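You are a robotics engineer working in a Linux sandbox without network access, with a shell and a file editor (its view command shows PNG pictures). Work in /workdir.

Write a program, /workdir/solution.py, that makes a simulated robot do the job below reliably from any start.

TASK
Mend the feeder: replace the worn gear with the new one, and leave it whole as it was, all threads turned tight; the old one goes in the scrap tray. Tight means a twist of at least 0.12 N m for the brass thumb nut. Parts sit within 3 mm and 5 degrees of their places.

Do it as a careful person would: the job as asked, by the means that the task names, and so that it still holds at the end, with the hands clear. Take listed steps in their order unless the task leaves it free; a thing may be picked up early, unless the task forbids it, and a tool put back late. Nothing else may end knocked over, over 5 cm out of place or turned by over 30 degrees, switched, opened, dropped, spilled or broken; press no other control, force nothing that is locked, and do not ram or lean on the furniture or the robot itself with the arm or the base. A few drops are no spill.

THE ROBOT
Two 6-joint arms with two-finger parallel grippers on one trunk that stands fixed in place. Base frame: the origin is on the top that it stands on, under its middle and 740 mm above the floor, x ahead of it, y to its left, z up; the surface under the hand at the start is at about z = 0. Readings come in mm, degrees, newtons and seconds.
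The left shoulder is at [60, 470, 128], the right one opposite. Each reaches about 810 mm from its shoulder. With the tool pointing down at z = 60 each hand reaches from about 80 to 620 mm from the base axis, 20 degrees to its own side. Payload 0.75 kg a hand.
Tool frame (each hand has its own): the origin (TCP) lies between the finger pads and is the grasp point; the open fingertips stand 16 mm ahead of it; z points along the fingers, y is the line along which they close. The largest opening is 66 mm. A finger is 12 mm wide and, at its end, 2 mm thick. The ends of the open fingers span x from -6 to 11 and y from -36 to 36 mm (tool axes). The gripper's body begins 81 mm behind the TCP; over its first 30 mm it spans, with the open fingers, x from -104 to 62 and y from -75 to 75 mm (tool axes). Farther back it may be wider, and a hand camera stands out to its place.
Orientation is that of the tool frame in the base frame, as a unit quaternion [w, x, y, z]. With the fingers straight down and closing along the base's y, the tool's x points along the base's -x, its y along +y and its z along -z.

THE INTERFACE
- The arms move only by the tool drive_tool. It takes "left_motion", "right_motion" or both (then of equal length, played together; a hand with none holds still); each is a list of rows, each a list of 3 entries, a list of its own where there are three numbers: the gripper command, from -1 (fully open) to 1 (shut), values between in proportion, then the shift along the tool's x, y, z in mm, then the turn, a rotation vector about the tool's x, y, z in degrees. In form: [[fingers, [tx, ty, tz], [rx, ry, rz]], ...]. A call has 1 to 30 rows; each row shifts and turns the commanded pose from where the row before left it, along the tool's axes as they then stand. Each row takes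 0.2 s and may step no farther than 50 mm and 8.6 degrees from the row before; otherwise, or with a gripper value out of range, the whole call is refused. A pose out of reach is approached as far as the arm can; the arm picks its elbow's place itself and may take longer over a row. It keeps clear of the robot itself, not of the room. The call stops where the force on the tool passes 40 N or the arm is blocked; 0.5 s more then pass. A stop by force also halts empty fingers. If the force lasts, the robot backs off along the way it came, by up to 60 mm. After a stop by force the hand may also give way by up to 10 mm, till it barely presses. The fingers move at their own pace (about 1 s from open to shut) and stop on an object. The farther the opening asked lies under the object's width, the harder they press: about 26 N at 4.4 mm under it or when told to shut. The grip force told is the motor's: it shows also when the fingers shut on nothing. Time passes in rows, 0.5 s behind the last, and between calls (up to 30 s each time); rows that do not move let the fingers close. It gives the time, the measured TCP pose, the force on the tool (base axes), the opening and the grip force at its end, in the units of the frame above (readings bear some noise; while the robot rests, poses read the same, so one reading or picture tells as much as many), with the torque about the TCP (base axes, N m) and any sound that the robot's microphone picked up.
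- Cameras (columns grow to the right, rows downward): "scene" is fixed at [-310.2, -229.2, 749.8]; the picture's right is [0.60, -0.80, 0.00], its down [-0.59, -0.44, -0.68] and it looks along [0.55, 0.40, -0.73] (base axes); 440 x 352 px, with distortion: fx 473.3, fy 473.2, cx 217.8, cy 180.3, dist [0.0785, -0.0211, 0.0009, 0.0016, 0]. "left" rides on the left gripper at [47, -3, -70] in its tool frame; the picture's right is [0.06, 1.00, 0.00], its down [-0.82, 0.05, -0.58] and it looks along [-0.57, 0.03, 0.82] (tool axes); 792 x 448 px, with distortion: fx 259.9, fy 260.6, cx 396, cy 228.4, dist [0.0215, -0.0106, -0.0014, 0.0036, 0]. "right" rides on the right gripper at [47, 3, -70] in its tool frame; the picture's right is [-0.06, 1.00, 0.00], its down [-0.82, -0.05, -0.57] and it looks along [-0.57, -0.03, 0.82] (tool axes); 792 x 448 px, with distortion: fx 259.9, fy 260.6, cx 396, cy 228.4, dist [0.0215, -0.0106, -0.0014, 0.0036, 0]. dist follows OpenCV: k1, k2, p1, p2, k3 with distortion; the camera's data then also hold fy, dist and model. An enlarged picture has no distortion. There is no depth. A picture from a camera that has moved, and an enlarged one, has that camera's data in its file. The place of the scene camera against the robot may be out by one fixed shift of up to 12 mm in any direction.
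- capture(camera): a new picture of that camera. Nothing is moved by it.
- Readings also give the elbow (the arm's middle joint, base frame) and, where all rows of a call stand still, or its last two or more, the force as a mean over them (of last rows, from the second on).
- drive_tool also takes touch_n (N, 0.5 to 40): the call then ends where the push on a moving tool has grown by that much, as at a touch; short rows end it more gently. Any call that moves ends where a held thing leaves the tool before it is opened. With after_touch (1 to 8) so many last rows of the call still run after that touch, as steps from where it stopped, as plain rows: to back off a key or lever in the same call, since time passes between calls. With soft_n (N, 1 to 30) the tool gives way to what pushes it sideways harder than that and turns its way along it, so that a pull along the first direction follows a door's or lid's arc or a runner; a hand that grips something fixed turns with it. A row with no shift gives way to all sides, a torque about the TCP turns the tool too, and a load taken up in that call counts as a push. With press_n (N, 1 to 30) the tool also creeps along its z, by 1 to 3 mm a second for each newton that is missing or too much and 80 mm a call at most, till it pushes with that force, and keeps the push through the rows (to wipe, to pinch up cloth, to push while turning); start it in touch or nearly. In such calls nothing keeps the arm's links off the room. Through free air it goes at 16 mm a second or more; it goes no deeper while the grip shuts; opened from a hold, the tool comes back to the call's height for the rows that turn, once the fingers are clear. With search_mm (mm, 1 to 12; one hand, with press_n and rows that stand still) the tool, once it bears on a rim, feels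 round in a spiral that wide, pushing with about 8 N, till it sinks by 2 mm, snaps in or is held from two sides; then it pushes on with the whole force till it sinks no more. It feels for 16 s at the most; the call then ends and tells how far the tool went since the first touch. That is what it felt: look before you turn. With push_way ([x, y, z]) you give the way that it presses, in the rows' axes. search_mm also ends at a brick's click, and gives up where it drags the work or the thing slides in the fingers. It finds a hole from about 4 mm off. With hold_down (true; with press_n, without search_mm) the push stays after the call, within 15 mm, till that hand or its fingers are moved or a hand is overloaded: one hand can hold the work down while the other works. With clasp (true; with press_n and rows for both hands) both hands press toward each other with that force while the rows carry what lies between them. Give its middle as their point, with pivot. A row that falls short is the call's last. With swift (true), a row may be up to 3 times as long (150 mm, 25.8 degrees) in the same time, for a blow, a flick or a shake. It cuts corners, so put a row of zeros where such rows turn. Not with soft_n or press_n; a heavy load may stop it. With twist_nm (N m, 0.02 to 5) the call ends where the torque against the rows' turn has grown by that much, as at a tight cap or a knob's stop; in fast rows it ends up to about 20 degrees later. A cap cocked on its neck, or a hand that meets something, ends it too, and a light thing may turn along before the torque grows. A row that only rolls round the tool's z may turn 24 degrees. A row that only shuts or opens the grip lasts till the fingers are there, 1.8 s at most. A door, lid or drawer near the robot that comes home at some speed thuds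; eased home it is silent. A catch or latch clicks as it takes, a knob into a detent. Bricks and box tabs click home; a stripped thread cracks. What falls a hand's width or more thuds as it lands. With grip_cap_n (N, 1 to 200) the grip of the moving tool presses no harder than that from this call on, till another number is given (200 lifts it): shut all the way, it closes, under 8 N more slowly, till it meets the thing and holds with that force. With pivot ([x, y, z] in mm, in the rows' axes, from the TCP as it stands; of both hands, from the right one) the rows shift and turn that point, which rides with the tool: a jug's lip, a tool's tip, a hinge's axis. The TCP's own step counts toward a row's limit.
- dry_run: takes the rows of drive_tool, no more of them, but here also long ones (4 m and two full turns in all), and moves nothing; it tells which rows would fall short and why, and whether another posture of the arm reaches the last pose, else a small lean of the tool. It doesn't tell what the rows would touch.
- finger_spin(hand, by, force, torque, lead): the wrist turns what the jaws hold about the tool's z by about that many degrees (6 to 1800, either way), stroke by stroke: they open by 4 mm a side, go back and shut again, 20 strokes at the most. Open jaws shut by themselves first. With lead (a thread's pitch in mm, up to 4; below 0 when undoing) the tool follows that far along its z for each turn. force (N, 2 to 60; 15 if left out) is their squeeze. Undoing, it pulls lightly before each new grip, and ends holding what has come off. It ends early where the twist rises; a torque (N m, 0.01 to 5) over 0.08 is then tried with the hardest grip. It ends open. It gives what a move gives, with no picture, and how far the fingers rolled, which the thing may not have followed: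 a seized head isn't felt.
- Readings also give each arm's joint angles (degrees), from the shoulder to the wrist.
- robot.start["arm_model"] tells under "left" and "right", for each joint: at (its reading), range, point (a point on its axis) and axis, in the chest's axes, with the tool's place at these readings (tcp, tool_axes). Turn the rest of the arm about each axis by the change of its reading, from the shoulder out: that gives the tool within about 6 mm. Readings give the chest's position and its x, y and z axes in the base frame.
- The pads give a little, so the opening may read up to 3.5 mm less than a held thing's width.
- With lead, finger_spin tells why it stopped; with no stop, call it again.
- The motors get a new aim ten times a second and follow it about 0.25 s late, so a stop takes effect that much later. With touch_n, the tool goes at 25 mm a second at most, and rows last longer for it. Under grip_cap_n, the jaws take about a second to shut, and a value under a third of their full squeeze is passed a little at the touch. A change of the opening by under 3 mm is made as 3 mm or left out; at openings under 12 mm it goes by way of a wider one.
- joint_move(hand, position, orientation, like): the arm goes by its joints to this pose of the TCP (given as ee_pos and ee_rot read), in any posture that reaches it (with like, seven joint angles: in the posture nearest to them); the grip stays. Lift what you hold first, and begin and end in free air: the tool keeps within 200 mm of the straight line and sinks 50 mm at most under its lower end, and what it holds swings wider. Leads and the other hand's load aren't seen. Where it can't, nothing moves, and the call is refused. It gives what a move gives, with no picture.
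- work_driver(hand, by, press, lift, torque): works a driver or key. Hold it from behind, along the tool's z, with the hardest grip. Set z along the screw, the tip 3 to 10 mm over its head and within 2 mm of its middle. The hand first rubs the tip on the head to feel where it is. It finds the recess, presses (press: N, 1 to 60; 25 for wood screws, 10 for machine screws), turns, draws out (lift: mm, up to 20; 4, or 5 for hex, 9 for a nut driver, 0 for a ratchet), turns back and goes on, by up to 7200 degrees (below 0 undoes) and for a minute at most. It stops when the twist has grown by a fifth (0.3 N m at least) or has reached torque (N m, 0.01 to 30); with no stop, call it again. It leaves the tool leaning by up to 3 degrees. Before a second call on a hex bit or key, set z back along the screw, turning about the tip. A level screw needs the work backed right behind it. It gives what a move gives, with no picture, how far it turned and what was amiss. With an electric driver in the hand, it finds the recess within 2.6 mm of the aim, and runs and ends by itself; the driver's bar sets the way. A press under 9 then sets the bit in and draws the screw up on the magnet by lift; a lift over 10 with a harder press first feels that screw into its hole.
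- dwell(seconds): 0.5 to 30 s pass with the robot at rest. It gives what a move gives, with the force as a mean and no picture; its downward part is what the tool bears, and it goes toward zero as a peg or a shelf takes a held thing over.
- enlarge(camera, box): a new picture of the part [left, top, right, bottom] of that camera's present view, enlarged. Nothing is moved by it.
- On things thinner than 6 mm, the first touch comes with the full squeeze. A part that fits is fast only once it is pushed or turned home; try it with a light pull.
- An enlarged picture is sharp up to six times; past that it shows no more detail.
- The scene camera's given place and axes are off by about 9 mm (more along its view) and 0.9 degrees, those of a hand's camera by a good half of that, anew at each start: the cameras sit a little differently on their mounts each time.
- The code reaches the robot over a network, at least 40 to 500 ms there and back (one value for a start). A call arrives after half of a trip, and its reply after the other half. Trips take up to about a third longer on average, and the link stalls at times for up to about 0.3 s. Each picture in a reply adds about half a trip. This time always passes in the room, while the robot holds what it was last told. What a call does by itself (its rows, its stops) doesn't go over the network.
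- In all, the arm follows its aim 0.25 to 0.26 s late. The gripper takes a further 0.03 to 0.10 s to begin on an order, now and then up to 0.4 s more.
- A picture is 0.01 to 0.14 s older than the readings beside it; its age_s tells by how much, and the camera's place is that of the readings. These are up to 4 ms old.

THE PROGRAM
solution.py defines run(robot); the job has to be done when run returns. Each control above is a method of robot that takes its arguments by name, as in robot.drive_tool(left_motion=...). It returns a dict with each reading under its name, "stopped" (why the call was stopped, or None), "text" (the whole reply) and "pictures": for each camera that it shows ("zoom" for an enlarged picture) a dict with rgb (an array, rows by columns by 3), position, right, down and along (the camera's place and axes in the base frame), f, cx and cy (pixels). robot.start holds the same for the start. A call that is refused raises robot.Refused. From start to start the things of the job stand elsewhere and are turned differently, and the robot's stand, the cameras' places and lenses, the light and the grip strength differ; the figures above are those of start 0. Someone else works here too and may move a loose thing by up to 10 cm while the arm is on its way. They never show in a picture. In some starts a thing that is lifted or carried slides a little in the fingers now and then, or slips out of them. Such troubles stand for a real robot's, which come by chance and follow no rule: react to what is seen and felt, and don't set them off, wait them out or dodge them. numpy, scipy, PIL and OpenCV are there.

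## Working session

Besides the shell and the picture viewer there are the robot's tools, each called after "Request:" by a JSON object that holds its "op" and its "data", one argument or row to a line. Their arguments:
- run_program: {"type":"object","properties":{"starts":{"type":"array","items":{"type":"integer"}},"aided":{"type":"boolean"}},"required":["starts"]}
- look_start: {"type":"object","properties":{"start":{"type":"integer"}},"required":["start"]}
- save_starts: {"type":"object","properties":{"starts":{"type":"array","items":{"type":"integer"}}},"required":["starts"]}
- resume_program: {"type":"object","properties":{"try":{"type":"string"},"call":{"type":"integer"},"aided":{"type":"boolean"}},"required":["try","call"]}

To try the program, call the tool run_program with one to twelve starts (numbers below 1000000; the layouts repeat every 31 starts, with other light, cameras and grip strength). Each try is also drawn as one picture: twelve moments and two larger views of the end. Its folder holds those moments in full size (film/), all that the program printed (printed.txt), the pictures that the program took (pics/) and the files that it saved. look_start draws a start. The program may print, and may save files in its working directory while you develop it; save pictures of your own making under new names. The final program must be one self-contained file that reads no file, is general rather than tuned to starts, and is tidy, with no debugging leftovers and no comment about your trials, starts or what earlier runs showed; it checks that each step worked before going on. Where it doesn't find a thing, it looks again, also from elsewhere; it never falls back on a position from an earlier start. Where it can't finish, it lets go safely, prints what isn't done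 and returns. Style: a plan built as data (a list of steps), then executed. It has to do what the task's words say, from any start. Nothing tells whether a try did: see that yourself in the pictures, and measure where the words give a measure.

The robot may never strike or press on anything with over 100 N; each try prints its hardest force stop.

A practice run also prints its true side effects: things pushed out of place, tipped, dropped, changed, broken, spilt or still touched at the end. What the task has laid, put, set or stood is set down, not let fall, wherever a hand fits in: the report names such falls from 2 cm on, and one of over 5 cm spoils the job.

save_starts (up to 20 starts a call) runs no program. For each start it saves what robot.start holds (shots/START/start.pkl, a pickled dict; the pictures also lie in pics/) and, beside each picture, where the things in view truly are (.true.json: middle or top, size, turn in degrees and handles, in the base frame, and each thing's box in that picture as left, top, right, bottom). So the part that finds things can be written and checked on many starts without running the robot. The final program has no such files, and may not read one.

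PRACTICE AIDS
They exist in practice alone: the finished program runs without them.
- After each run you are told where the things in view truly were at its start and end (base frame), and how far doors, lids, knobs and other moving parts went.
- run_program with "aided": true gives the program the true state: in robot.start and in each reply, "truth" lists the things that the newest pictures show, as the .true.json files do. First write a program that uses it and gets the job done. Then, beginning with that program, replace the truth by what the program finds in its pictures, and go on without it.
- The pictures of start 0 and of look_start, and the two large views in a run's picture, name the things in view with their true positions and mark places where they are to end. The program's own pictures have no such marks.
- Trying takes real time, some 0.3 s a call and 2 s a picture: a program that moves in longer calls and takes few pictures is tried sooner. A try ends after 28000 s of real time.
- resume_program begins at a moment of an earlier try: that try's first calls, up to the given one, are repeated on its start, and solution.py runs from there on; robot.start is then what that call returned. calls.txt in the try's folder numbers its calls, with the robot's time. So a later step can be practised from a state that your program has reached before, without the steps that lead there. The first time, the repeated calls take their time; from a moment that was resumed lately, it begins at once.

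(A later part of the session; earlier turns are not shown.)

```bash
cd /workdir; cat src/g_job.py
```

```text
# ---------------------------------------------------------------- the steps of the job

THREAD = 5.5                        # turns, and mm, from a nut's seat to the end of its thread
NUT_OPENING = 29.5
TIGHT = 0.12 + 0.08                 # N m as read: the twist asked for and the wrist's own friction
FIRM = 0.26                         # N m as read: where the tightening stops
ASKEW = 15.0                        # degrees by which the feeder may stay turned
ASIDES = [(0, 0)] * 3 + [(0.8, 0), (-0.8, 0), (0, 0), (0, 0.7), (0, -0.7), (1.5, 0), (-1.5, 0)]


class Job(Bench):

    def calibrate(self):
        """Learn where each camera sits on its hand and how much the joints stick."""
        for arm in self.arms:
            self.unfold(arm)
        for arm in self.arms:
            for yaw in (0, -60, 60, 120):
                self.travel(arm, shift(150, 170 * arm.sign, OVERVIEW) @ turn(z=yaw * arm.sign) @ DOWN)
                if calibrate_camera(arm):
                    break
            else:
                raise Trouble(f"the {arm.side} camera does not show the fingers")
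            arm.measure_friction()

    def survey(self):
        """Find the feeder, the tray, the new gear and the bare parts of the table."""
        if not self.found:
            self.find(self.feeder)
        for arm in self.arms:
            if self.watch(arm, self.feeder.centre[:3, 3], 130):
                self.look_at_feeder(arm, 50)
        self.redraw_chart()
        self.find(self.tray, fresh=False)
        self.find(self.things["new gear"], fresh=False)

    # ---- taking up and setting down

    def close_in(self, arm, goal, **tolerances):
        if norm(arm.settle(goal, **tolerances)[:3]) > 8:
            raise Trouble(f"something is in the {arm.side} hand's way")

    def approach(self, arm, target, goal):
        """Come to 20 mm short of goal(), measuring the target's place on the way."""
        self.travel(arm, arm.short_of(goal(), 60))
        self.look_at(arm, target, 25)
        arm.move(arm.short_of(goal(), 24), speed=8)
        self.close_in(arm, arm.short_of(goal(), 20), across=1.5, along=4, tries=3)
        self.look_at(arm, target, 0 if target is self.feeder else 6)

    def best_grip(self, arm, thing):
        """The least awkward way for an arm to take a thing, as (cost, grip, opening, release)."""
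        pose, seated = thing.pose, thing.on is self.feeder
        rest, options = thing.rest_in(pose), []
        for grip in thing.grips(pose) if rest.angle == 0 else ():
            later = self.cost(arm, self.feeder.pose @ thing.seat @ grip) if thing.period else 0
            options.append((min(later, 300), grip, thing.pinch + (12 if seated else 16), None))
        for grip, release in () if seated else thing.makeshifts(rest):
            askew = min(lean(release @ inv(grip)), 150) + 0.3 * lean(pose @ grip @ DOWN)
            options.append((100 + askew + 400 * (arm is thing.cramped), grip, rest.width + 11, release))
        best = np.inf, None, None, None
        for cost, grip, opening, release in sorted(options, key=lambda option: option[0]):
            tool = pose @ grip
            if cost < best[0]:
                cost += self.cost(arm, tool) + 50 * sum(
                    abs(tool[:3, 1] @ failed[:3, 1]) > 0.77 and lean(inv(tool) @ failed) < 10
                    for failed in thing.failed_grips if apart(tool, failed) < 20)
            if cost < best[0] and not seated:
                cost += 25 * max(0, 7 - self.finger_room(thing, tool, opening))
            if cost < best[0]:
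                best = cost, grip, opening, release
        return best

    def best_arm(self, thing, handicaps):
        costs = {arm: self.best_grip(arm, thing)[0] + min(handicaps[arm], 1000) for arm in self.arms}
        arm = min(costs, key=lambda arm: costs[arm] + 0.2 * norm(thing.pose[:2, 3] - arm.shoulder[:2]))
        if not np.isfinite(costs[arm]):
            raise Trouble(f"no arm reaches the {thing.name}")
        return arm

    def seize(self, arm, thing):
        """Shut the fingers on a thing where it is. Gives the pose aimed at, the grip and the release."""
        seated = thing.on is self.feeder
        _, grip, opening, release = self.best_grip(arm, thing)
        goal = lambda: (thing.pose if seated else thing.trued(thing.pose)) @ grip
        DEBUG("  grip cost", _, "slant", lean(goal() @ DOWN), "rest", thing.rest_in(thing.pose).angle, "to", release is not None and lean(release @ inv(grip)), "room", self.finger_room(thing, goal(), opening))
        thing.failed_grips.append(goal())
        arm.grip(opening)
        self.approach(arm, thing.on or thing, goal)
        self.close_in(arm, goal() @ shift(z=-17), across=1.2, along=4, tries=4)
        arm.move(goal(), speed=4)
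        miss = arm.settle(goal(), across=1.0, along=1.5)
        DEBUG("  take", thing.name, miss, arm.push)
        if norm(miss[:2]) > (2.5 if release is None else 4.5) or abs(miss[2]) > 4:
            raise Trouble(f"the fingers do not get round the {thing.name}")
        arm.grip(0)
        DEBUG("  opening", arm.opening)
        if arm.opening < EMPTY or release is None and abs(arm.opening - thing.pinch) > 2.5:
            raise Lost(thing, "is not between the fingers")
        if release is None and apart(arm.pose, goal()) > 7:
            raise Trouble(f"the fingers slide along the {thing.name} as they shut")
        return goal(), grip, release

    def take(self, arm, thing):
        """Grip a thing and lift it clear."""
        height = thing.peg + 8 if thing.on is self.feeder else 6
        if thing.on is None and apart(thing.centre, self.feeder.pose) < 75:
            height = max(height, FEEDER.corners[:, 2].max() - thing.spot[2])
        self.note_held(arm, thing, *self.seize(arm, thing))
        arm.rise(height, speed=3)
        self.lift_off(arm)

    def note_held(self, arm, thing, goal, grip, release=None):
        """Reckon how a thing sits in fingers that were meant to shut at the goal."""
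        if not thing.period and release is None:
            grip = thing.grip @ shift(*(grip[:3, :3].T @ (grip - thing.grip)[:3, 3]))
        x, _, z = (inv(arm.pose) @ goal)[:3, 3]
        thing.on, thing.local, arm.held = arm, shift(x, 0, z) @ inv(grip), thing
        thing.release, thing.farther, thing.failed_grips, thing.board = release, 0.0, [], np.zeros((0, 3))

    def lift_off(self, arm):
        arm.move(arm.short_of(arm.pose, 20 if arm.held.release is None else 50), speed=8)
        if arm.held.release is None and not self.look_in_hand(arm):
            raise Trouble(f"the {arm.held.name} does not sit well in the fingers")

    def let_go(self, arm, on, opening):
        """Open the fingers, draw them off and see where the thing stays."""
        thing = arm.held
        arm.ease()
        thing.put(on, thing.pose)
        arm.grip(opening)
        arm.move(arm.pose @ shift(z=-22), speed=5)
        if on:
            self.look_at_feeder(arm)
        if thing.release is None:
            self.look_at(arm, thing, 5)
        elif not self.confirm(thing, thing.pose):
            raise Lost(thing)

    def set_down(self, arm, place):
        """Stand the held thing on what is at this place."""
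        thing = arm.held
        if thing.release is None:
            self.look_in_hand(arm)
        goal = place @ thing.stance @ inv(thing.local)
        arm.move(shift(z=14) @ goal, speed=10)
        arm.settle(shift(z=8) @ goal, across=3, along=4, tries=2)
        if not arm.lower(arm.pose[2, 3] - goal[2, 3] + 15):
            raise Trouble(f"nothing bears the {thing.name}")
        DEBUG("  down", thing.name, thing.spot, lean(thing.pose))
        self.let_go(arm, None, arm.opening + 16)

    def park(self, arm, arms):
        """Stand the held thing on a bare part of the table, after a fresh look at it."""
        thing = arm.held
        for _ in range(4):
            place = self.free_place(thing, arms)
            if place is None and thing.release is not None:     # leave it, as it lies, for the other arm to tip back
                hands = [rest.pose @ inv(thing.local) for rest in thing.stable]
                thing.release, thing.cramped = min(hands, key=lambda hand: lean(hand @ DOWN)), arm
                place = self.free_place(thing, arms := self.arms)
            if place is None:
                break
            tool = place @ thing.stance @ inv(thing.local)
            self.travel(arm, arm.above(plumb(tool), 70))
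            shot = Shot.of(arm, apply(place @ thing.stance, thing.shape.corners), 30)
            self.chart.note(shot, self.scenery(shot))
            DEBUG("  room", self.room_for(thing, place[None])[0], KEEP(shot, None, None))
            if self.room_for(thing, place[None])[0] > 0:
                return self.set_down(arm, place)
        self.overlook()
        self.redraw_chart()
        raise Trouble(f"there is no free place for the {thing.name}")

    def hold(self, thing, target):
        """Get a thing upright into a hand that reaches the target with it, by way of the table if need be."""
        fitness = {arm: self.reach(arm, thing, target) for arm in self.arms}
        able = [arm for arm in self.arms if np.isfinite(fitness[arm])]
        if not able:
            raise Trouble(f"no arm reaches the place for the {thing.name}")
        for _ in range(7):
            if thing.on is self.feeder and thing.shape is NUT:
                self.unscrew(thing)
            elif thing.on not in self.arms:
                self.take(self.best_arm(thing, fitness), thing)
            if thing.on in able and thing.release is None:
                return thing.on
            self.park(thing.on, self.arms if thing.release is None else [thing.on])
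        raise Trouble(f"the {thing.name} cannot be got into the right hand")

    def reach(self, arm, thing, pose):
        return min(self.cost(arm, pose @ grip) for grip in thing.grips(pose))

    def set_aside(self, thing):
        if thing.on is not None or apart(thing.centre, self.feeder.pose) < 75:
            arm = self.hold(thing, self.feeder.pose @ thing.seat)
            self.park(arm, [arm])

    def scrap(self, thing):
        floor = lambda: level(self.tray.pose, 4)
        if not self.in_tray(thing):
            arm = self.hold(thing, floor())
            spin = min(range(0, 360, 30), key=lambda spin: self.cost(arm, floor() @ turn(z=spin) @ inv(thing.local)))
            self.travel(arm, arm.above(floor() @ turn(z=spin) @ inv(thing.local), 130))
            self.look_at(arm, self.tray, 25)
            arm.move(shift(z=45) @ floor() @ turn(z=spin) @ inv(thing.local), speed=20)
            self.set_down(arm, floor() @ turn(z=spin))
            self.look_at(arm, self.tray, 5)
        if not self.in_tray(thing):
            raise Trouble(f"the {thing.name} is not in the tray")

    # ---- putting parts on their pegs

    def offset(self, thing, spin=0):
        """How far a part is from its seat."""
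        return twist(inv(self.feeder.pose @ thing.seat @ turn(z=spin)) @ thing.pose)

    def over_seat(self, thing, spin, height):
        """The pose of the hand that holds a part so high over its seat."""
        return self.feeder.pose @ thing.seat @ turn(z=spin) @ shift(z=height) @ inv(thing.local)

    def touch_peg(self, arm, spin, aside):
        """Aim the held part's bore at its peg and lower it lightly. Gives its height over the seat."""
        thing = arm.held
        self.look_in_hand(arm)
        bore = thing.local[:3, 3]
        goal = lambda: self.over_seat(thing, spin, thing.peg + 3) @ shift(*aside)
        arm.move(shift(z=1.5) @ goal(), speed=4)
        for _ in range(3):
            arm.settle(goal(), bore, across=0.45, along=1.5, tilt=0.8, tries=6)
            self.look_at_feeder(arm)
            miss = arm.gap(goal() @ shift(*bore), arm.pose @ shift(*bore))
            DEBUG("  aim", aside, miss)
            if norm(miss[:2]) < 0.6 and miss[2] > -2.5:
                break
        if not arm.lower(self.offset(thing)[2] - thing.peg + 4, force=4, step=1.5):
            arm.lower(max(12, thing.peg + 2), force=6)
        self.look_at_feeder(arm)
        self.look_in_hand(arm)
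        DEBUG("  landed", self.offset(thing, spin), arm.push, TRUTH(arm))
        return self.offset(thing)[2]

    def rests_on_peg(self, arm):
        """The peg's height tells the held part's distance from the camera better than its size does."""
        thing = arm.held
        seen = inv(arm.eye) @ thing.pose
        slope = (arm.eye @ recede(seen, thing, 1) - thing.pose)[2, 3]
        farther = np.clip(thing.farther + (thing.peg - self.offset(thing)[2]) / slope, -4, 4)
        thing.put(arm, arm.eye @ recede(seen, thing, farther - thing.farther))
        thing.farther = farther
        DEBUG("  felt", farther, self.offset(thing))

    def fit(self, thing):
        """Slide a part down its peg and leave it on its seat."""
        if thing.on is not self.feeder or not self.sits_home(thing):
            arm = self.hold(thing, self.feeder.pose @ thing.seat)
            spin = min(range(0, 360, thing.period or 180), key=lambda spin:
                       self.cost(arm, self.over_seat(thing, spin, 0)) + 0.2 * spin * bool(thing.period))
            self.approach(arm, self.feeder, lambda: self.over_seat(thing, spin, thing.peg))
            for aside in ASIDES:
                height = self.touch_peg(arm, spin, aside)
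                if height < 3 and norm(self.offset(thing)[:2]) < 3:
                    break
                if height > thing.peg - 3.5:
                    self.rests_on_peg(arm)
                arm.ease()
                arm.rise(thing.peg + 4 - height, speed=3)
            else:
                raise Trouble(f"the {thing.name} does not go onto its peg")
            self.let_go(arm, self.feeder, thing.pinch + 12)
            if not self.sits_home(thing):
                raise Trouble(f"the {thing.name} does not sit in its place")
        thing.local = thing.seat

    def sits_home(self, thing):
        off = inv(thing.seat) @ thing.local
        DEBUG("  seated", twist(off))
        askew = abs(wrap(heading(off), thing.period)) if thing.period else 0
        return norm(off[:3, 3]) < (2.2 if thing.period else 3) and lean(off) < 4 and askew < 4

    # ---- the nuts

    def sector(self, arm, nut):
        """The widest turn of the hand round a stud, as the headings at its anticlockwise and clockwise ends."""
        stud = (self.feeder.pose @ nut.seat)[:3, 3]
        natural = np.degrees(np.arctan2(*(stud - arm.shoulder)[1::-1]))
        best = run = []
        for yaw in natural + np.arange(-150, 151, 10):
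            tool = shift(*stud) @ turn(z=yaw) @ nut.grip
            x, y, _ = apply(tool, HAND).T
            run = run + [yaw] if np.hypot(x, y).min() > min(40, norm(stud[:2]) - 82) else []
            best = max(best, run, key=len)
        return best[-1], best[0]

    def set_height(self, nut, height):
        nut.on, nut.local = self.feeder, nut.seat @ shift(z=np.clip(height, 0, THREAD))

    def gauge(self, arm, nut):
        """See where the feeder stands and how high a nut is on its stud."""
        reckoned = nut.local
        self.look_at(arm, nut, 5, self.look_at_feeder(arm))
        off, nut.local = self.offset(nut), reckoned
        DEBUG("  nut at", off, "reckoned", self.offset(nut)[2], TRUTH(arm))
        if norm(off[:2]) > 3:
            raise Lost(nut, "is not on its stud")
        if abs(off[2] - self.offset(nut)[2]) > 1.2:
            self.set_height(nut, off[2])
        return off[2]

    def wrench_pose(self, nut, yaw):
        """The hand on a nut, with the fingertips high enough to pass the cover's knob."""
        return shift(*nut.pose[:3, 3]) @ shift(z=max(0, 2.5 - self.offset(nut)[2])) @ turn(z=yaw) @ nut.grip

    def reach_nut(self, arm, nut, yaw):
        """Bring the open fingers round a nut on its stud."""
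        arm.grip(NUT_OPENING)
        self.approach(arm, self.feeder, lambda: self.wrench_pose(nut, yaw))
        self.close_in(arm, shift(z=15) @ self.wrench_pose(nut, yaw), across=1.2, along=4, tries=4)
        arm.move(self.wrench_pose(nut, yaw), speed=4)

    def grip_nut(self, arm, nut, yaw):
        self.gauge(arm, nut)
        if apart(arm.pose, self.wrench_pose(nut, yaw)) > 6:
            raise Trouble(f"the fingers have left the {nut.name}")
        arm.settle(self.wrench_pose(nut, yaw), across=0.7, along=1.5, tilt=0.9, tries=7)
        arm.grip(0)
        DEBUG("  grip", arm.gap(self.wrench_pose(nut, yaw), arm.pose), arm.opening)
        if abs(arm.opening - nut.pinch) > 2.5:
            raise Trouble(f"the fingers missed the {nut.name}")

    def turn_back(self, arm, wrist):
        """Let go of a nut and roll the wrist back to this reading for the next stroke."""
        arm.grip(NUT_OPENING)
        for _ in range(4):
            if (inv(self.feeder.pose) @ arm.pose)[2, 3] - FINGERTIP < 94:
                arm.rise(2)
        arm.roll(arm.sign * (arm.joints[5] - wrist))

    def caught(self, arm):
        """Pull lightly at the held nut to learn whether the thread holds it."""
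        nut, height, pushes = arm.held, arm.pose[2, 3], [0.0]
        for _ in range(16):
            arm.nod(-1.5)
            pushes.append(arm.push)
            DEBUG("    pull", arm.pose[2, 3] - height, arm.push)
            if arm.pose[2, 3] > height + 3.5 or np.mean(pushes[-2:]) < -9:
                break
        self.look_at_feeder(arm)
        self.look_in_hand(arm)
        DEBUG("  pulled", self.offset(nut), arm.push, TRUTH(arm))
        arm.ease()
        return self.offset(nut)[2] < nut.peg + 0.7

    def unscrew(self, nut):
        """Turn a nut off its stud and lift it clear."""
        if nut.on is not self.feeder:
            return
        arm = self.nearest_arm(nut.pose)
        last, first = self.sector(arm, nut)
        self.reach_nut(arm, nut, first)
        for _ in range(int((THREAD + 3) * 360 / (last - first))):
            self.grip_nut(arm, nut, first)
            wrist = arm.joints[5]
            arm.roll(first - last)
            height = self.offset(nut)[2] + (last - first) / 360
            self.set_height(nut, height)
            if height > THREAD + 0.15:
                self.note_held(arm, nut, self.wrench_pose(nut, last), nut.grip)
                if not self.caught(arm):
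                    arm.rise(8, speed=4)
                    return self.lift_off(arm)
                self.set_height(nut, THREAD)
            self.turn_back(arm, wrist)
        raise Trouble(f"the {nut.name} does not come off")

    def start_nut(self, nut):
        """Set a nut on its stud and turn it until the thread holds it."""
        arm = self.hold(nut, self.feeder.pose @ nut.seat)
        first, last = self.sector(arm, nut)
        spin = first - heading(self.feeder.pose)
        self.approach(arm, self.feeder, lambda: self.over_seat(nut, spin, nut.peg))
        for aside in ASIDES:
            self.touch_peg(arm, spin, aside)
            if norm(self.offset(nut)[:2]) > 1.3:
                self.rests_on_peg(arm)
                arm.ease()
                arm.rise(4, speed=3)
                continue
            wrist = arm.joints[5]
            arm.roll(first - last, 12)
            if self.caught(arm):
                self.set_height(nut, THREAD - (first - last) / 360)
                return self.turn_back(arm, wrist)
            arm.rise(3, speed=3)
            arm.roll(last - first)
        raise Trouble(f"the {nut.name} does not catch its thread")

    def wrench(self, arm):
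        """Turn on in small steps. Gives the greatest twist, as the mean of two readings in a row."""
        greatest = 0.0
        for _ in range(14):
            before = -arm.torque
            arm.roll(2)
            DEBUG("    tight", arm.joints[5], arm.torque)
            greatest = max(greatest, (before - arm.torque) / 2)
            if greatest > FIRM:
                break
        return greatest

    def screw_down(self, nut):
        """Run a nut down its stud and turn it tight."""
        if nut.on is not self.feeder:
            self.start_nut(nut)
        arm = min(self.arms, key=lambda arm: apart(arm.pose, nut.pose))
        if apart(arm.pose, nut.pose) > 5 or arm.pose[2, 3] > nut.pose[2, 3] + 30:
            arm = self.nearest_arm(nut.pose)
            self.reach_nut(arm, nut, self.sector(arm, nut)[0])
        first, last = self.sector(arm, nut)
        sweep = first - last - 30
        for _ in range(int((THREAD + 3) * 360 / sweep)):
            self.grip_nut(arm, nut, first)
            height, wrist = self.offset(nut)[2], arm.joints[5]
            stopped = arm.roll(sweep, 24 if height > sweep / 360 + 0.6 else 8, twist_nm=0.08)
            tight = stopped and self.wrench(arm) > TIGHT
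            self.set_height(nut, height - abs(arm.joints[5] - wrist) / 360)
            DEBUG("  stroke", abs(arm.joints[5] - wrist), arm.torque, arm.push, self.offset(nut)[2])
            if tight:
                arm.grip(NUT_OPENING)
                arm.rise(16, speed=5)
                if self.gauge(arm, nut) > 1.5:
                    raise Trouble(f"the {nut.name} sticks before it is down")
                return self.set_height(nut, 0)
            self.turn_back(arm, wrist)
        if self.gauge(arm, nut) > 1.5:
            self.unscrew(nut)
        raise Trouble(f"the {nut.name} does not get tight")

    def straighten(self, handle):
        """Turn the feeder back by a fast part if it has gone round with the nuts."""
        feeder = self.feeder
        angle = heading(inv(feeder.found_at) @ feeder.pose)
        if abs(angle) > ASKEW:
            arm = self.best_arm(handle, dict.fromkeys(self.arms, 0))
            self.seize(arm, handle)
            arm.roll(angle, 4)
            feeder.local = feeder.pose @ turn(z=-angle)
            arm.grip(handle.pinch + 12)
            arm.rise(25, speed=5)
            self.look_at_feeder(arm, 20)
            if abs(heading(inv(feeder.found_at) @ feeder.pose)) > ASKEW:
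                raise Trouble("the feeder stands askew")

    # ---- carrying out the plan

    def withdraw(self):
        for arm in self.arms:
            self.go_home(arm)

    def back_off(self, arm):
        """Get a hand out of whatever it is in. It keeps what it holds, but for a nut on its stud."""
        thing = arm.held
        if thing and thing.shape is NUT and self.found and norm(self.offset(thing)[:2]) < 2 and \
                self.offset(thing)[2] < thing.peg:
            self.set_height(thing, THREAD)
            arm.held = None
        if arm.held is None:
            arm.grip(min(WIDEST, arm.opening + 8) if arm.asked == 0 else arm.asked)
        if arm.pose[2, 3] < TRAVEL - 10:
            arm.move(arm.short_of(arm.pose, 35), speed=4)

    def carry_out(self, action, *names):
        """Do one step, looking for what gets lost and trying again. Gives the last trouble if it fails."""
        trouble, lost = None, []
        for self.retries in range(6):
            try:
                for arm in self.arms if trouble else ():
                    self.back_off(arm)
                while lost:
                    self.find(lost[-1])
                    lost.pop()
                return action(self, *(self.things[name] for name in names))
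            except self.troubles as error:
                print(f"Trouble: {error}.")
                trouble = error
                if isinstance(error, Lost) and error.thing not in lost:
                    lost.append(error.thing)
        return trouble

    def give_up(self):
        """Set down what the hands hold and draw them clear, as far as that can be done."""
        for arm in self.arms:
            for action in (self.back_off, lambda arm: arm.held and self.park(arm, [arm]), self.go_home):
                try:
                    action(arm)
                except self.troubles as error:
                    print(f"Trouble: {error}.")


PLAN = [
    (Job.calibrate,),
    (Job.survey,),
    (Job.unscrew, "first nut"),
    (Job.set_aside, "first nut"),
    (Job.unscrew, "second nut"),
    (Job.set_aside, "second nut"),
    (Job.set_aside, "cover"),
    (Job.set_aside, "lever"),
    (Job.scrap, "worn gear"),
    (Job.fit, "new gear"),
    (Job.fit, "lever"),
    (Job.fit, "cover"),
    (Job.start_nut, "first nut"),
    (Job.screw_down, "first nut"),
    (Job.start_nut, "second nut"),
    (Job.screw_down, "second nut"),
    (Job.straighten, "cover"),
    (Job.withdraw,),
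]


def run(robot):
    job = Job(robot)
    for index, step in enumerate(PLAN):
        if job.carry_out(*step):
            job.give_up()
            print("Not done:", "; ".join(" ".join([action.__name__, *names]) for action, *names in PLAN[index:]))
            return
    print("The feeder is mended.")
```

```bash
cd /workdir; cat src/f_bench.py
```

```text
# ---------------------------------------------------------------- getting about and looking

TRAVEL = 165.0                      # height of the TCP on its ways
OVERVIEW = 300.0
OVERVIEW_PLACES = [(30, 250), (190, 290), (150, 100)]
PERCHES = [(x, y, 58) for x in (-26, 0, 26) for y in (-16, 16)] + [(x, 0, 86) for x in (-28, 0, 28)]
PROPS = [(0, 0, 58), (65, 0, 5), (-65, 0, 5), (0, 50, 5), (0, -50, 5)]      # where a long part may lean on the feeder
SLOPE = 0.36                        # how far a standing leaflet leans back for each mm of height


class Bench:
    """Both arms, the things on the table, and the ways between them."""

    def __init__(self, robot):
        self.arms = [Arm(robot, side) for side in ("left", "right")]
        self.things = {thing.name: thing for thing in make_things()}
        self.feeder, self.tray = self.things["feeder"], self.things["scrap tray"]
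        for thing in self.things.values():
            if thing.seat is not None and thing.name != "new gear":
                thing.on, thing.local = self.feeder, thing.seat
        self.chart, self.shots, self.assemblies = Chart(), [], {}
        self.retries = 0                # of the present step; each looks from a little elsewhere
        self.troubles = Trouble, robot.Refused, np.linalg.LinAlgError

    def placed(self):
        return [t for t in self.things.values() if t.local is not None and (t.on is not self.feeder or self.found)]

    @property
    def found(self):
        return self.feeder.local is not None

    # ---- ways

    def front(self, y):
        """The x of whatever stands on the table beyond the feeder, as the leaflet may."""
        feeder = self.feeder.pose if self.feeder.found_at is None else self.feeder.found_at
        return self.chart.front(y, feeder[0, 3] + 85)

    def beyond(self, pose):
        return self.found and pose[0, 3] > self.front(pose[1, 3])

    def clearance(self, tool):
        """How far the hand's body stays from the table, the mast, the arms' bases, the feeder and the leaflet."""
        x, y, z = apply(tool, HAND).T
        posts = [(0, 0, 22, 1000), (0, 0, 52, 70)]
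        posts += [(*arm.shoulder[:2], radius, top) for arm in self.arms for radius, top in ((125, 45), (80, 200))]
        gaps = [z + 15, x + SLOPE * z + 60]
        if self.found:
            gaps.append(self.front(y) + SLOPE * z - x)
            if tool[2, 3] < 60:
                gaps.append(np.full(len(x), self.assembly().distance(apply(inv(self.feeder.pose) @ tool, HAND))))
        gaps += [np.maximum(np.hypot(x - px, y - py) - radius, z - top) for px, py, radius, top in posts]
        return float(np.min(gaps))

    def finger_room(self, thing, tool, opening):
        """How far the open fingers stay from all else on their last way to a loose thing."""
        points = np.vstack([apply(tool @ shift(z=-back), finger_points(opening)) for back in (0, 25, 50)])
        shapes = {self.feeder: self.assembly(), self.tray: TRAY_WALLS}
        gaps = [shapes.get(other, other.shape).distance(apply(inv(other.pose), points))
                for other in self.placed() if other.on is None and other is not thing]
        low = points[points[:, 2] < thing.spot[2] + BOARD_HEIGHT + 2]
        board = cdist(low[:, :2], apply(thing.pose, thing.board)[:, :2]).min(1, initial=np.inf)
        return min(*gaps, board.min(initial=np.inf) - 0.3 * (board < 1.5).sum())

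    def in_tray(self, thing):
        return thing.on is None and np.abs((inv(self.tray.pose) @ thing.centre)[:3, 3] / [48, 38, 22]).max() < 1

    def cost(self, arm, tool):
        """How awkward a pose is for an arm; infinite if it cannot come down to it from above."""
        joints = arm.posture(tool)
        if joints is None or arm.posture(shift(z=max(0, 140 - tool[2, 3])) @ tool) is None:
            return np.inf
        cramped = 10 * max(0, joints[2] - 152) + 0.05 * abs(joints[5]) + max(0, abs(joints[5]) - 150)
        return 3 * max(0, 22 - self.clearance(tool)) + cramped

    def travel(self, arm, goal):
        """Up, across round the mast, and down to the goal; the other arm makes way first."""
        for other in self.arms:
            if other is not arm and other.sign * other.pose[1, 3] < 370:
                self.go_home(other)
        self.cross(arm, goal)

    def squeeze(self, arm, tool):
        """By how much a hand on its way, with what it holds, comes too near the mast or the leaflet."""
        load = [apply(arm.held.local, arm.held.shape.corners)] if arm.held else []
        x, y, z = apply(tool, np.vstack([HAND, *load])).T
        leaflet = (self.front(y) + SLOPE * z - x).min() if self.found else np.inf
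        return 2 * max(0, 34 - np.hypot(x, y).min()) + max(0, 15 - leaflet)

    def cross(self, arm, goal):
        ends = [arm.above(T, TRAVEL - T[2, 3]) for T in (arm.pose, goal)]
        first, last = (T if arm.posture(plumb(T)) is None else plumb(T) for T in ends)
        x, y, z = (first[:3, 3] + last[:3, 3]) / 2
        vias = [(max(x, out), arm.sign * max(arm.sign * y, 60), z) for out in (170, 220)]
        vias += [(170, T[1, 3], z) for T in (first, last)]
        least, best = np.inf, None
        for way in [[]] + [[frame(via, T[:3, :3]) for T in (first, last)] for via in vias]:
            route = [ends[0], first, *way, last, ends[1], goal]
            try:
                path = arm.line(route, 35)
            except Trouble:
                continue
            squeeze = sum(self.squeeze(arm, arm.forward(joints + arm.bias)[0]) for joints in path)
            if squeeze + 0.1 * len(path) < least:
                least, best = squeeze + 0.1 * len(path), route
            if not squeeze:
                break
        if best is None:
            raise Trouble("a place is out of reach")
        DEBUG("    route", least, len(best), goal[:3, 3]) if least > 8 else 0
        arm.move(*best, speed=35)

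    def go_home(self, arm):
        self.cross(arm, shift(200, 400 * arm.sign, OVERVIEW) @ DOWN)

    def unfold(self, arm):
        """Rise over the leaflet, leaning the tool outward where the reach is short, and go home."""
        pose = arm.pose
        outward = unit(np.cross(pose[:3, 3] - arm.shoulder, [0, 0, 1]))
        raised = [shift(*pose[:2, 3], max(pose[2, 3], OVERVIEW)) @ turn(*(outward * angle)) @ frame(rot=pose[:3, :3])
                  for angle in range(0, 60, 5)]
        arm.move(next((goal for goal in raised if arm.posture(goal) is not None), pose))
        arm.move(shift(200, 400 * arm.sign, OVERVIEW) @ DOWN)

    def hidden(self, eye, point):
        """How many of eight points round a point beside the feeder are hidden by it."""
        if not self.found or point[2] > 30:
            return 0
        eye, *points = apply(inv(self.feeder.pose), [eye[:3, 3], *(point + np.c_[circle(12, n=8), np.full(8, 8)])])
        return (self.assembly().hit(eye, points - eye)[0] < 1).sum()

    def watch(self, arm, point, height, side=(0, 0, 0)):
        """Go where the hand's camera sees this point from that much above it, and aslant if a side is given."""
        options = []
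        height += 8 * self.retries
        for yaw in range(12 * self.retries % 30, 360, 30):
            for back in (0.2, 0.35, 0.5, 0.7):
                tool = shift(*point) @ turn(z=yaw) @ shift(-back * (height + 70) + 47, 0, height) @ DOWN
                eye = tool @ arm.camera
                poor = 40 * back + 10 * self.hidden(eye, point) - 120 * unit(eye[:3, 3] - point) @ side
                options.append((self.cost(arm, tool) + poor, tool))
        cost, tool = min(options, key=lambda option: option[0])
        if np.isfinite(cost):
            self.travel(arm, tool)
        return np.isfinite(cost)

    def nearest_arm(self, pose):
        return min(self.arms, key=lambda arm: norm(pose[:2, 3] - arm.shoulder[:2]))

    # ---- looking

    def assembly(self):
        """The feeder with the parts that are on it, as one shape."""
        parts = tuple(thing for thing in self.things.values() if thing.on is self.feeder)
        if parts not in self.assemblies:
            self.assemblies[parts] = joined([(FEEDER, np.eye(4))] + [(part.shape, part.seat) for part in parts])
        return self.assemblies[parts]

    def scenery(self, shot, leave_out=()):
        """The fingers and the known things as (shape, pose) in a shot's frame; the hollow tray is a backdrop."""
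        world, tool = inv(shot.eye), inv(shot.arm.camera)
        scenery = [(shot.fingers, tool)]
        for thing in self.placed():
            if thing not in leave_out and thing.on is shot.arm:
                scenery.append((thing.shape, tool @ thing.local))
            elif thing not in leave_out and thing.on not in self.arms:
                scenery.append((thing.shape, world @ thing.pose @ shift(z=-26 * (thing is self.tray))))
        return scenery

    def search_feeder(self, shot, guess, slack):
        """The feeder's pose in a shot, from a guess that may be off by slack (mm) and by several degrees."""
        parts = [thing for thing in self.things.values() if thing.on is self.feeder]
        others, deck = self.scenery(shot, [self.feeder, *parts]), shift(z=60)
        best, middles = (guess, 0.0), [guess]
        for tilts in ([(0, 0)], circle(4, n=4), circle(8, n=8)):
            guesses = [middle @ deck @ turn(x, y, yaw) @ inv(deck)
                       for middle in middles for x, y in tilts for yaw in range(-8, 9, 4)]
            fit = shot.view.locate(self.assembly(), guesses, slack, [10, 10, 10, 5, 5, 8], others, deck, 3)
            best = max(best, fit, key=lambda fit: fit[1])
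            if best[1] > 0.7:
                break
            middles = [guess, frame(best[0][:3, 3], guess[:3, :3])]
        return best[0]

    def look_at_feeder(self, arm, slack=0.0):
        """Measure where the feeder stands; it may be off by slack (mm)."""
        feeder, was = self.feeder, self.feeder.local
        shot = Shot.of(arm, apply(was, FEEDER.corners), slack + 3)
        seen = inv(arm.eye) @ level(was, 0)
        if slack:
            seen = self.search_feeder(shot, seen, slack)
            feeder.local = arm.eye @ seen
        seen, share, covariance = shot.view.fit(FEEDER, seen, [5, 5, 3, 1.5, 1.5, 3], self.scenery(shot, [feeder]),
                                                about=shift(z=60))
        DEBUG("  feeder", slack, share, twist(inv(was) @ arm.eye @ seen), "at", (arm.eye @ seen)[:3, 3], KEEP(shot, feeder, seen))
        feeder.local = was
        if share < (0.55 if slack else 0.72):
            if slack:
                raise Lost(feeder)
            return self.look_at_feeder(arm, 20)
        learn_bias(arm, seen, covariance)
        feeder.local = arm.eye @ seen
        return shot

    def look_at(self, arm, thing, slack, shot=None):
        """Measure where a thing stands; it may be off by slack (mm)."""
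        if thing is self.feeder:
            return self.look_at_feeder(arm, slack)
        shot = shot or Shot.of(arm, apply(thing.pose, thing.shape.corners), slack + 3)
        angles = np.linspace(-0.5, 0.5, 5) * slack if thing.period or 20 < lean(thing.pose) < 160 else [0]
        about = inv(thing.pose) @ shift(*thing.centre[:3, 3])
        guesses = [inv(arm.eye) @ thing.pose @ about @ turn(z=angle) @ inv(about) for angle in angles]
        terms = [5, 5, 5, 1, 1, 5], self.scenery(shot, [thing]), about
        seen, share, _ = sharpen(shot.view, thing.shape, shot.view.locate(thing.shape, guesses, slack, *terms), *terms)
        DEBUG("  " + thing.name, slack, share, twist(inv(thing.pose) @ arm.eye @ seen), "at", (arm.eye @ seen)[:3, 3], KEEP(shot, thing, seen))
        if share < (0.6 if slack > 10 else 0.4):
            raise Lost(thing)
        if not thing.period:
            seen = seen @ turn(z=-heading(inv(thing.pose) @ arm.eye @ seen))
        thing.put(thing.on, arm.eye @ seen)
        return shot

    def look_in_hand(self, arm):
        """Measure how the held thing sits between the fingers."""
        thing = arm.held
        shot = Shot.of(arm, apply(thing.pose, thing.shape.corners), 6)
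        pads = inv(thing.local) @ shift(z=12)
        guess, spread, others = inv(arm.camera) @ thing.local, [2, 0.4, 2, 0.7, 3, 0.7], self.scenery(shot, [thing])
        guess = recede(guess, thing, -thing.farther)
        fit = shot.view.fit(thing.shape, guess, spread, others, (20, 12, 8, 5, 3, 2.5), about=pads)
        if fit[1] < 0.7:
            guesses = [guess @ pads @ turn(y=angle) @ inv(pads) for angle in range(-20, 21, 5)]
            fit = max(fit, shot.view.locate(thing.shape, guesses, 6, spread, others, pads), key=lambda fit: fit[1])
        seen, share, _ = sharpen(shot.view, thing.shape, fit, spread, others, pads)
        if not thing.period:
            seen = seen @ turn(z=-heading(inv(guess) @ seen))
        seen = recede(seen, thing, thing.farther)
        DEBUG("  in hand", thing.name, share, twist(shift(z=-12) @ arm.camera @ seen @ pads), KEEP(shot, thing, seen))
        if share > 0.35:
            thing.local = arm.camera @ seen
        return share > 0.35

    def overlook(self, offset=(0, 0)):
        """Take pictures of the whole work area from above."""
        self.shots = []
        for arm in self.arms:
            for x, y in np.add(OVERVIEW_PLACES, offset):
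                self.travel(arm, shift(x, y * arm.sign, OVERVIEW) @ DOWN)
                if not arm.held and arm.asked < WIDEST:
                    arm.grip(WIDEST)
                self.shots.append(Shot(arm, [198, 0, 594, 224]))
                DEBUG("  overview", KEEP(self.shots[-1], None, None))
            arm.table_tint = commonest_tint([shot for shot in self.shots if shot.arm is arm])

    def match(self, shot, thing, spot, slack, rest, tilt=3, yaw=0.0, keep=1):
        """How well a picture shows the thing lying so near a spot, how much of its outline agrees, and its pose."""
        shape = self.assembly() if thing is self.feeder else thing.shape
        others = self.scenery(shot, [thing] + [part for part in self.things.values() if part.on is thing])
        view, about = shot.view, inv(rest.pose) @ shift(*rest.centre)
        period = 360 if rest.angle % 180 else thing.period
        yaws = yaw + np.arange(0, period or 1, 12 if thing.period else 20)
        for slack, keep in ((slack, keep), (0.15 * thing.radius + 2, 1)):
            guesses = [inv(shot.eye) @ shift(*spot) @ turn(z=yaw) @ rest.pose for yaw in yaws]
            seen, share, _ = view.locate(shape, guesses, slack, [10, 10, 10, tilt, tilt, 8], others, about, keep)
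            spot = shot.ground(view.project(apply(seen, thing.middle)), spot[2] + rest.centre[2]) - rest.centre
            yaws = heading(shot.eye @ seen @ inv(rest.pose)) + np.array([-6, 0, 6] if period else [0])
        shown, whole = (view.outline(shape, seen, hiding)[3].sum() for hiding in (others, ()))
        seen_part = view.inside(view.project(apply(seen, shape.corners))).mean() * min(1, 1.5 * shown / (whole + 1))
        if shape is LEVER:                      # its slim outline may fit along any straight edge
            share *= min(1, shot.colour_share(thing, seen, others) / 0.6)
        return share * seen_part ** 0.5, (2 * share - 1) * shown, shot.eye @ seen

    def likeliest(self, thing, matches):
        """The best matches as (score, pose); those beyond the bare table, where the leaflet stands, come last."""
        best = []
        for score, _, pose in sorted(matches, key=lambda match: -match[0]):
            if score > 0.55 and (thing is self.feeder or all(apart(pose, better) > 25 for _, better in best)):
                DEBUG("  sighting", thing.name, score, pose[:3, 3], heading(pose), lean(pose))
                best.append((score, pose))
        return sorted(best[:5], key=lambda sighting: self.beyond(sighting[1]))

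    def sightings(self, thing, rests):
        """Poses in which the overview pictures may show a thing."""
        known = [other for other in self.placed() if other not in (thing, self.tray)]
        matches = []
        for shot in self.shots:
            eye = shot.eye[:3, 3]
            for x, y, z in shot.spots(thing)[:3 if thing.colour else 20]:
                sight = unit([x, y, z] - eye)
                hidden = any(norm(np.cross(other.centre[:3, 3] - eye, sight)) < min(other.radius + 6, 30)
                             for other in known)
                if not (hidden and thing.seat is not None):
                    matches += [self.match(shot, thing, (x, y, 0), 0.7 * thing.radius + 4, rest) for rest in rests]
            shot.view.coarse.clear()
        return self.likeliest(thing, matches)

    def sightings_at_feeder(self, thing, rests, spots, slack):
        """Poses in which a part may lie loose near these spots of the feeder."""
        thing.local = None
        arm = self.nearest_arm(self.feeder.pose)
        if not (rests and self.watch(arm, self.feeder.centre[:3, 3], 170)):
            return []
        self.look_at_feeder(arm, 25)
        shot = Shot.of(arm, apply(self.feeder.pose, FEEDER.corners), slack + 10)
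        DEBUG("  at feeder", KEEP(shot, None, None))
        return self.likeliest(thing, [self.match(shot, thing, spot, slack, rest, 12)
                                      for spot in apply(self.feeder.pose, spots) for rest in rests])

    def candidates(self, thing):
        """Poses in which a thing may lie. Near the feeder it is easily mistaken, so the likeliest is waited for."""
        searches = [lambda: self.sightings(thing, thing.rests[:1])]
        if thing.seat is not None:
            searches += [lambda: self.sightings(thing, thing.distinct[1:]),
                         lambda: self.sightings_at_feeder(thing, thing.distinct, PERCHES, 18),
                         lambda: self.sightings_at_feeder(thing, thing.tumbles, PROPS, 45)]
        doubtful = []
        for score, pose in (sighting for search in searches for sighting in search()):
            if thing.seat is not None and score < 0.9 and apart(pose @ shift(*thing.middle), self.feeder.pose) < 100:
                doubtful.append((score, pose))
            else:
                yield pose
        yield from (pose for _, pose in sorted(doubtful, key=lambda sighting: -sighting[0]))

    def support(self, shot, thing, pose):
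        """How much of the outline of a thing in about this pose a picture bears out."""
        others, about = self.scenery(shot, [thing]), inv(pose) @ shift(*apply(pose, thing.middle))
        seen, share, _ = shot.view.locate(thing.shape, [inv(shot.eye) @ pose], 15, [5, 5, 5, 3, 3, 3], others, about)
        return (2 * share - 1) * shot.view.outline(thing.shape, seen, others)[3].sum()

    def cross_check(self, arm, thing, rivals):
        """A long part may have one outline in several poses. Of these matches, the one that fits from both sides."""
        across = unit(np.cross(thing.pose[:3, np.ptp(thing.shape.corners, axis=0).argmax()], [0, 0, 1]))
        shots = [Shot.of(arm, [thing.centre[:3, 3]], thing.radius + 20)
                 for side in (across, -across) if self.watch(arm, thing.centre[:3, 3], 130, side)]
        totals = [length + sum(self.support(shot, thing, pose) for shot in shots) for _, length, pose in rivals]
        _, length, pose = rivals[np.argmax(totals)]
        DEBUG("  cross", np.array(sorted([(round(t), round(r[1]), round(lean(r[2]))) for t, r in zip(totals, rivals)])[::-1][:8]).ravel(), len(rivals), [KEEP(shot, thing, inv(shot.eye) @ pose) for shot in shots])
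        if max(totals) < (1 + 0.25 * len(shots)) * length:
            raise Lost(thing)
        return pose

    def identify(self, arm, thing, slack):
        """Tell how a loose thing lies; it may be off by slack (mm)."""
        shot = Shot.of(arm, [thing.centre[:3, 3]], thing.radius + slack)
        tilt = 12 if thing.spot[2] > 30 else 8 if thing.tumbles else 3      # it may lean on something
        yaw = heading(thing.pose @ inv(thing.rest_in(thing.pose).pose))
        matches = [self.match(shot, thing, thing.spot, reach, rest, tilt, yaw, 3)
                   for rest in thing.distinct for reach in (slack, slack / 3)]
        matches += [self.match(shot, thing, thing.spot, slack / 2, rest, 12, yaw, 2) for rest in thing.tumbles]
        score, length, pose = max(matches, key=lambda match: (match[0] > 0.55, match[1]))
        DEBUG("  identify", thing.name, np.array([m[:2] for m in sorted(matches,key=lambda m:-m[1])[:6]]).T.ravel(), pose[:3, 3], lean(pose), KEEP(shot, thing, inv(arm.eye) @ pose))
        if score <= (0.75 if self.beyond(pose) else 0.55):
            raise Lost(thing)
        thing.put(None, thing.trued(pose))
        self.look_at(arm, thing, 3, shot)
        if thing.tumbles:
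            rivals = [match for match in matches if match[0] > 0.55 and match[1] > 0.6 * length]
            thing.put(None, thing.trued(self.cross_check(arm, thing, rivals)))

    def confirm(self, thing, pose):
        """Go and look from two distances whether the thing lies about there; a drawing of it does not agree."""
        thing.put(None, pose)
        arm = self.nearest_arm(pose)
        try:
            if not self.watch(arm, thing.centre[:3, 3], 150):
                return False
            self.look_at_feeder(arm, 40) if thing is self.feeder else self.identify(arm, thing, 36)
            if thing.seat is None:
                return True
            before, ceiling = thing.centre, 100 if apart(thing.centre, self.feeder.pose) < 70 else 20
            if not (-10 < thing.spot[2] < ceiling + 6 and self.watch(arm, before[:3, 3], 100)):
                return False
            shot = self.look_at(arm, thing, 10)
        except Lost:
            return False
        agrees = norm((thing.centre - before)[:3, 3]) < 8 and -10 < thing.spot[2] < ceiling
        if thing.mark:
            thing.put(None, arm.eye @ right_way_up(shot.view, thing, inv(arm.eye) @ thing.pose))
        thing.board = shot.board_beside(thing)
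        return agrees

    def on_its_peg(self, thing):
        """Go and look whether a part that was last known over its peg is on it."""
        if thing.seat is None or thing.local is None or apart(thing.pose, self.feeder.pose @ thing.seat) > 12:
            return False
        arm, seat = self.nearest_arm(thing.pose), self.feeder.pose @ thing.seat
        thing.on, thing.local = None, None
        if not self.watch(arm, seat[:3, 3], 90):
            return False
        self.look_at_feeder(arm, 25)
        thing.on, thing.local = self.feeder, thing.seat
        try:
            self.look_at(arm, thing, 12)
        except Lost:
            return False
        return apart(thing.local, thing.seat) < 4

    def find(self, thing, fresh=True):
        """Look for a thing all over the work area, and again from other places."""
        if self.on_its_peg(thing):
            return
        was = np.eye(4) if thing.local is None else thing.pose
        for offset in ((0, 0), (40, -40), (-30, 40)):
            thing.on, thing.local = None, None
            if fresh or any(offset):
                self.overlook(offset)
            if any(self.confirm(thing, pose) for pose in self.candidates(thing)):
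                if thing.period == 180 and lean(thing.pose) < 20 and (inv(was) @ thing.pose)[0, 0] < 0:
                    thing.local = thing.pose @ turn(z=180)
                thing.found_at = thing.pose
                return self.redraw_chart()
        thing.local = None
        raise Trouble(f"the {thing.name} cannot be found")

    def redraw_chart(self):
        for shot in self.shots:
            self.chart.note(shot, self.scenery(shot))
        self.chart.low = self.chart.bare.copy()
        for thing in (thing for thing in self.placed() if thing.on is None):
            off = np.abs(apply(inv(thing.centre), self.chart.points))
            self.chart.low |= (off < np.ptp(thing.shape.corners, axis=0) / 2 + 18).all(-1)

    def room_for(self, thing, poses):
        """For each pose on the table, how far the bare top reaches round the held thing and the open fingers."""
        taken = [apply(other.pose, np.vstack([other.shape.points[::7], other.middle + np.c_[circle(24), np.zeros(32)]]))
                 for other in self.placed() if other.on is None]
        hand = apply(thing.stance @ inv(thing.local), np.vstack([rim(-9, 9, -24, 24, 0), HAND]))
        footprint = np.vstack([apply(thing.stance, thing.shape.points), hand[hand[:, 2] < 30]])
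        room, gaps = self.chart.room(np.vstack(taken)), np.inf
        for point in np.unique(np.round(footprint[:, :2] / 3), axis=0) * 3:
            gaps = np.minimum(gaps, room[self.chart.cells(poses[:, :2, :2] @ point + poses[:, :2, 3])])
        return gaps

    def free_place(self, thing, arms):
        """A bare place on the table for the held thing where all these arms reach it, or None."""
        grid = [point for point in self.chart.points[::3, ::3].reshape(-1, 3)
                if all(190 < norm(point[:2] - arm.shoulder[:2]) < 545 for arm in arms)]
        spins = [turn(z=yaw)[:3, :3] for yaw in range(0, 360, 30)]
        poses = np.array([frame(point, spin) for spin in spins for point in grid])
        gaps = self.room_for(thing, poses)
        poses, gaps = poses[gaps > 5], gaps[gaps > 5]
        distances = np.linalg.norm(poses[:, :3, 3] - self.feeder.pose[:3, 3], axis=1)
        awkward = 2 * (20 - gaps).clip(0) + (115 - distances).clip(0) + 0.04 * distances
        awkward += 0.15 * (np.abs(poses[:, 0, 3] - 165) - 55).clip(0)    # away from the table's edge and the leaflet
        for arm in arms:
            awkward += 0.2 * (260 - np.linalg.norm(poses[:, :2, 3] - arm.shoulder[:2], axis=1)).clip(0)
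        least, best = np.inf, None
        for index in np.argsort(awkward):
            tool = poses[index] @ thing.stance @ inv(thing.local)
            if awkward[index] < least and self.clearance(tool) > 5:
                cost = awkward[index] + self.cost(thing.on, tool)
                least, best = (cost, poses[index]) if cost < least else (least, best)
        DEBUG("  place", thing.name, least, best is not None and (best[:2, 3], heading(best)))
        return best
```

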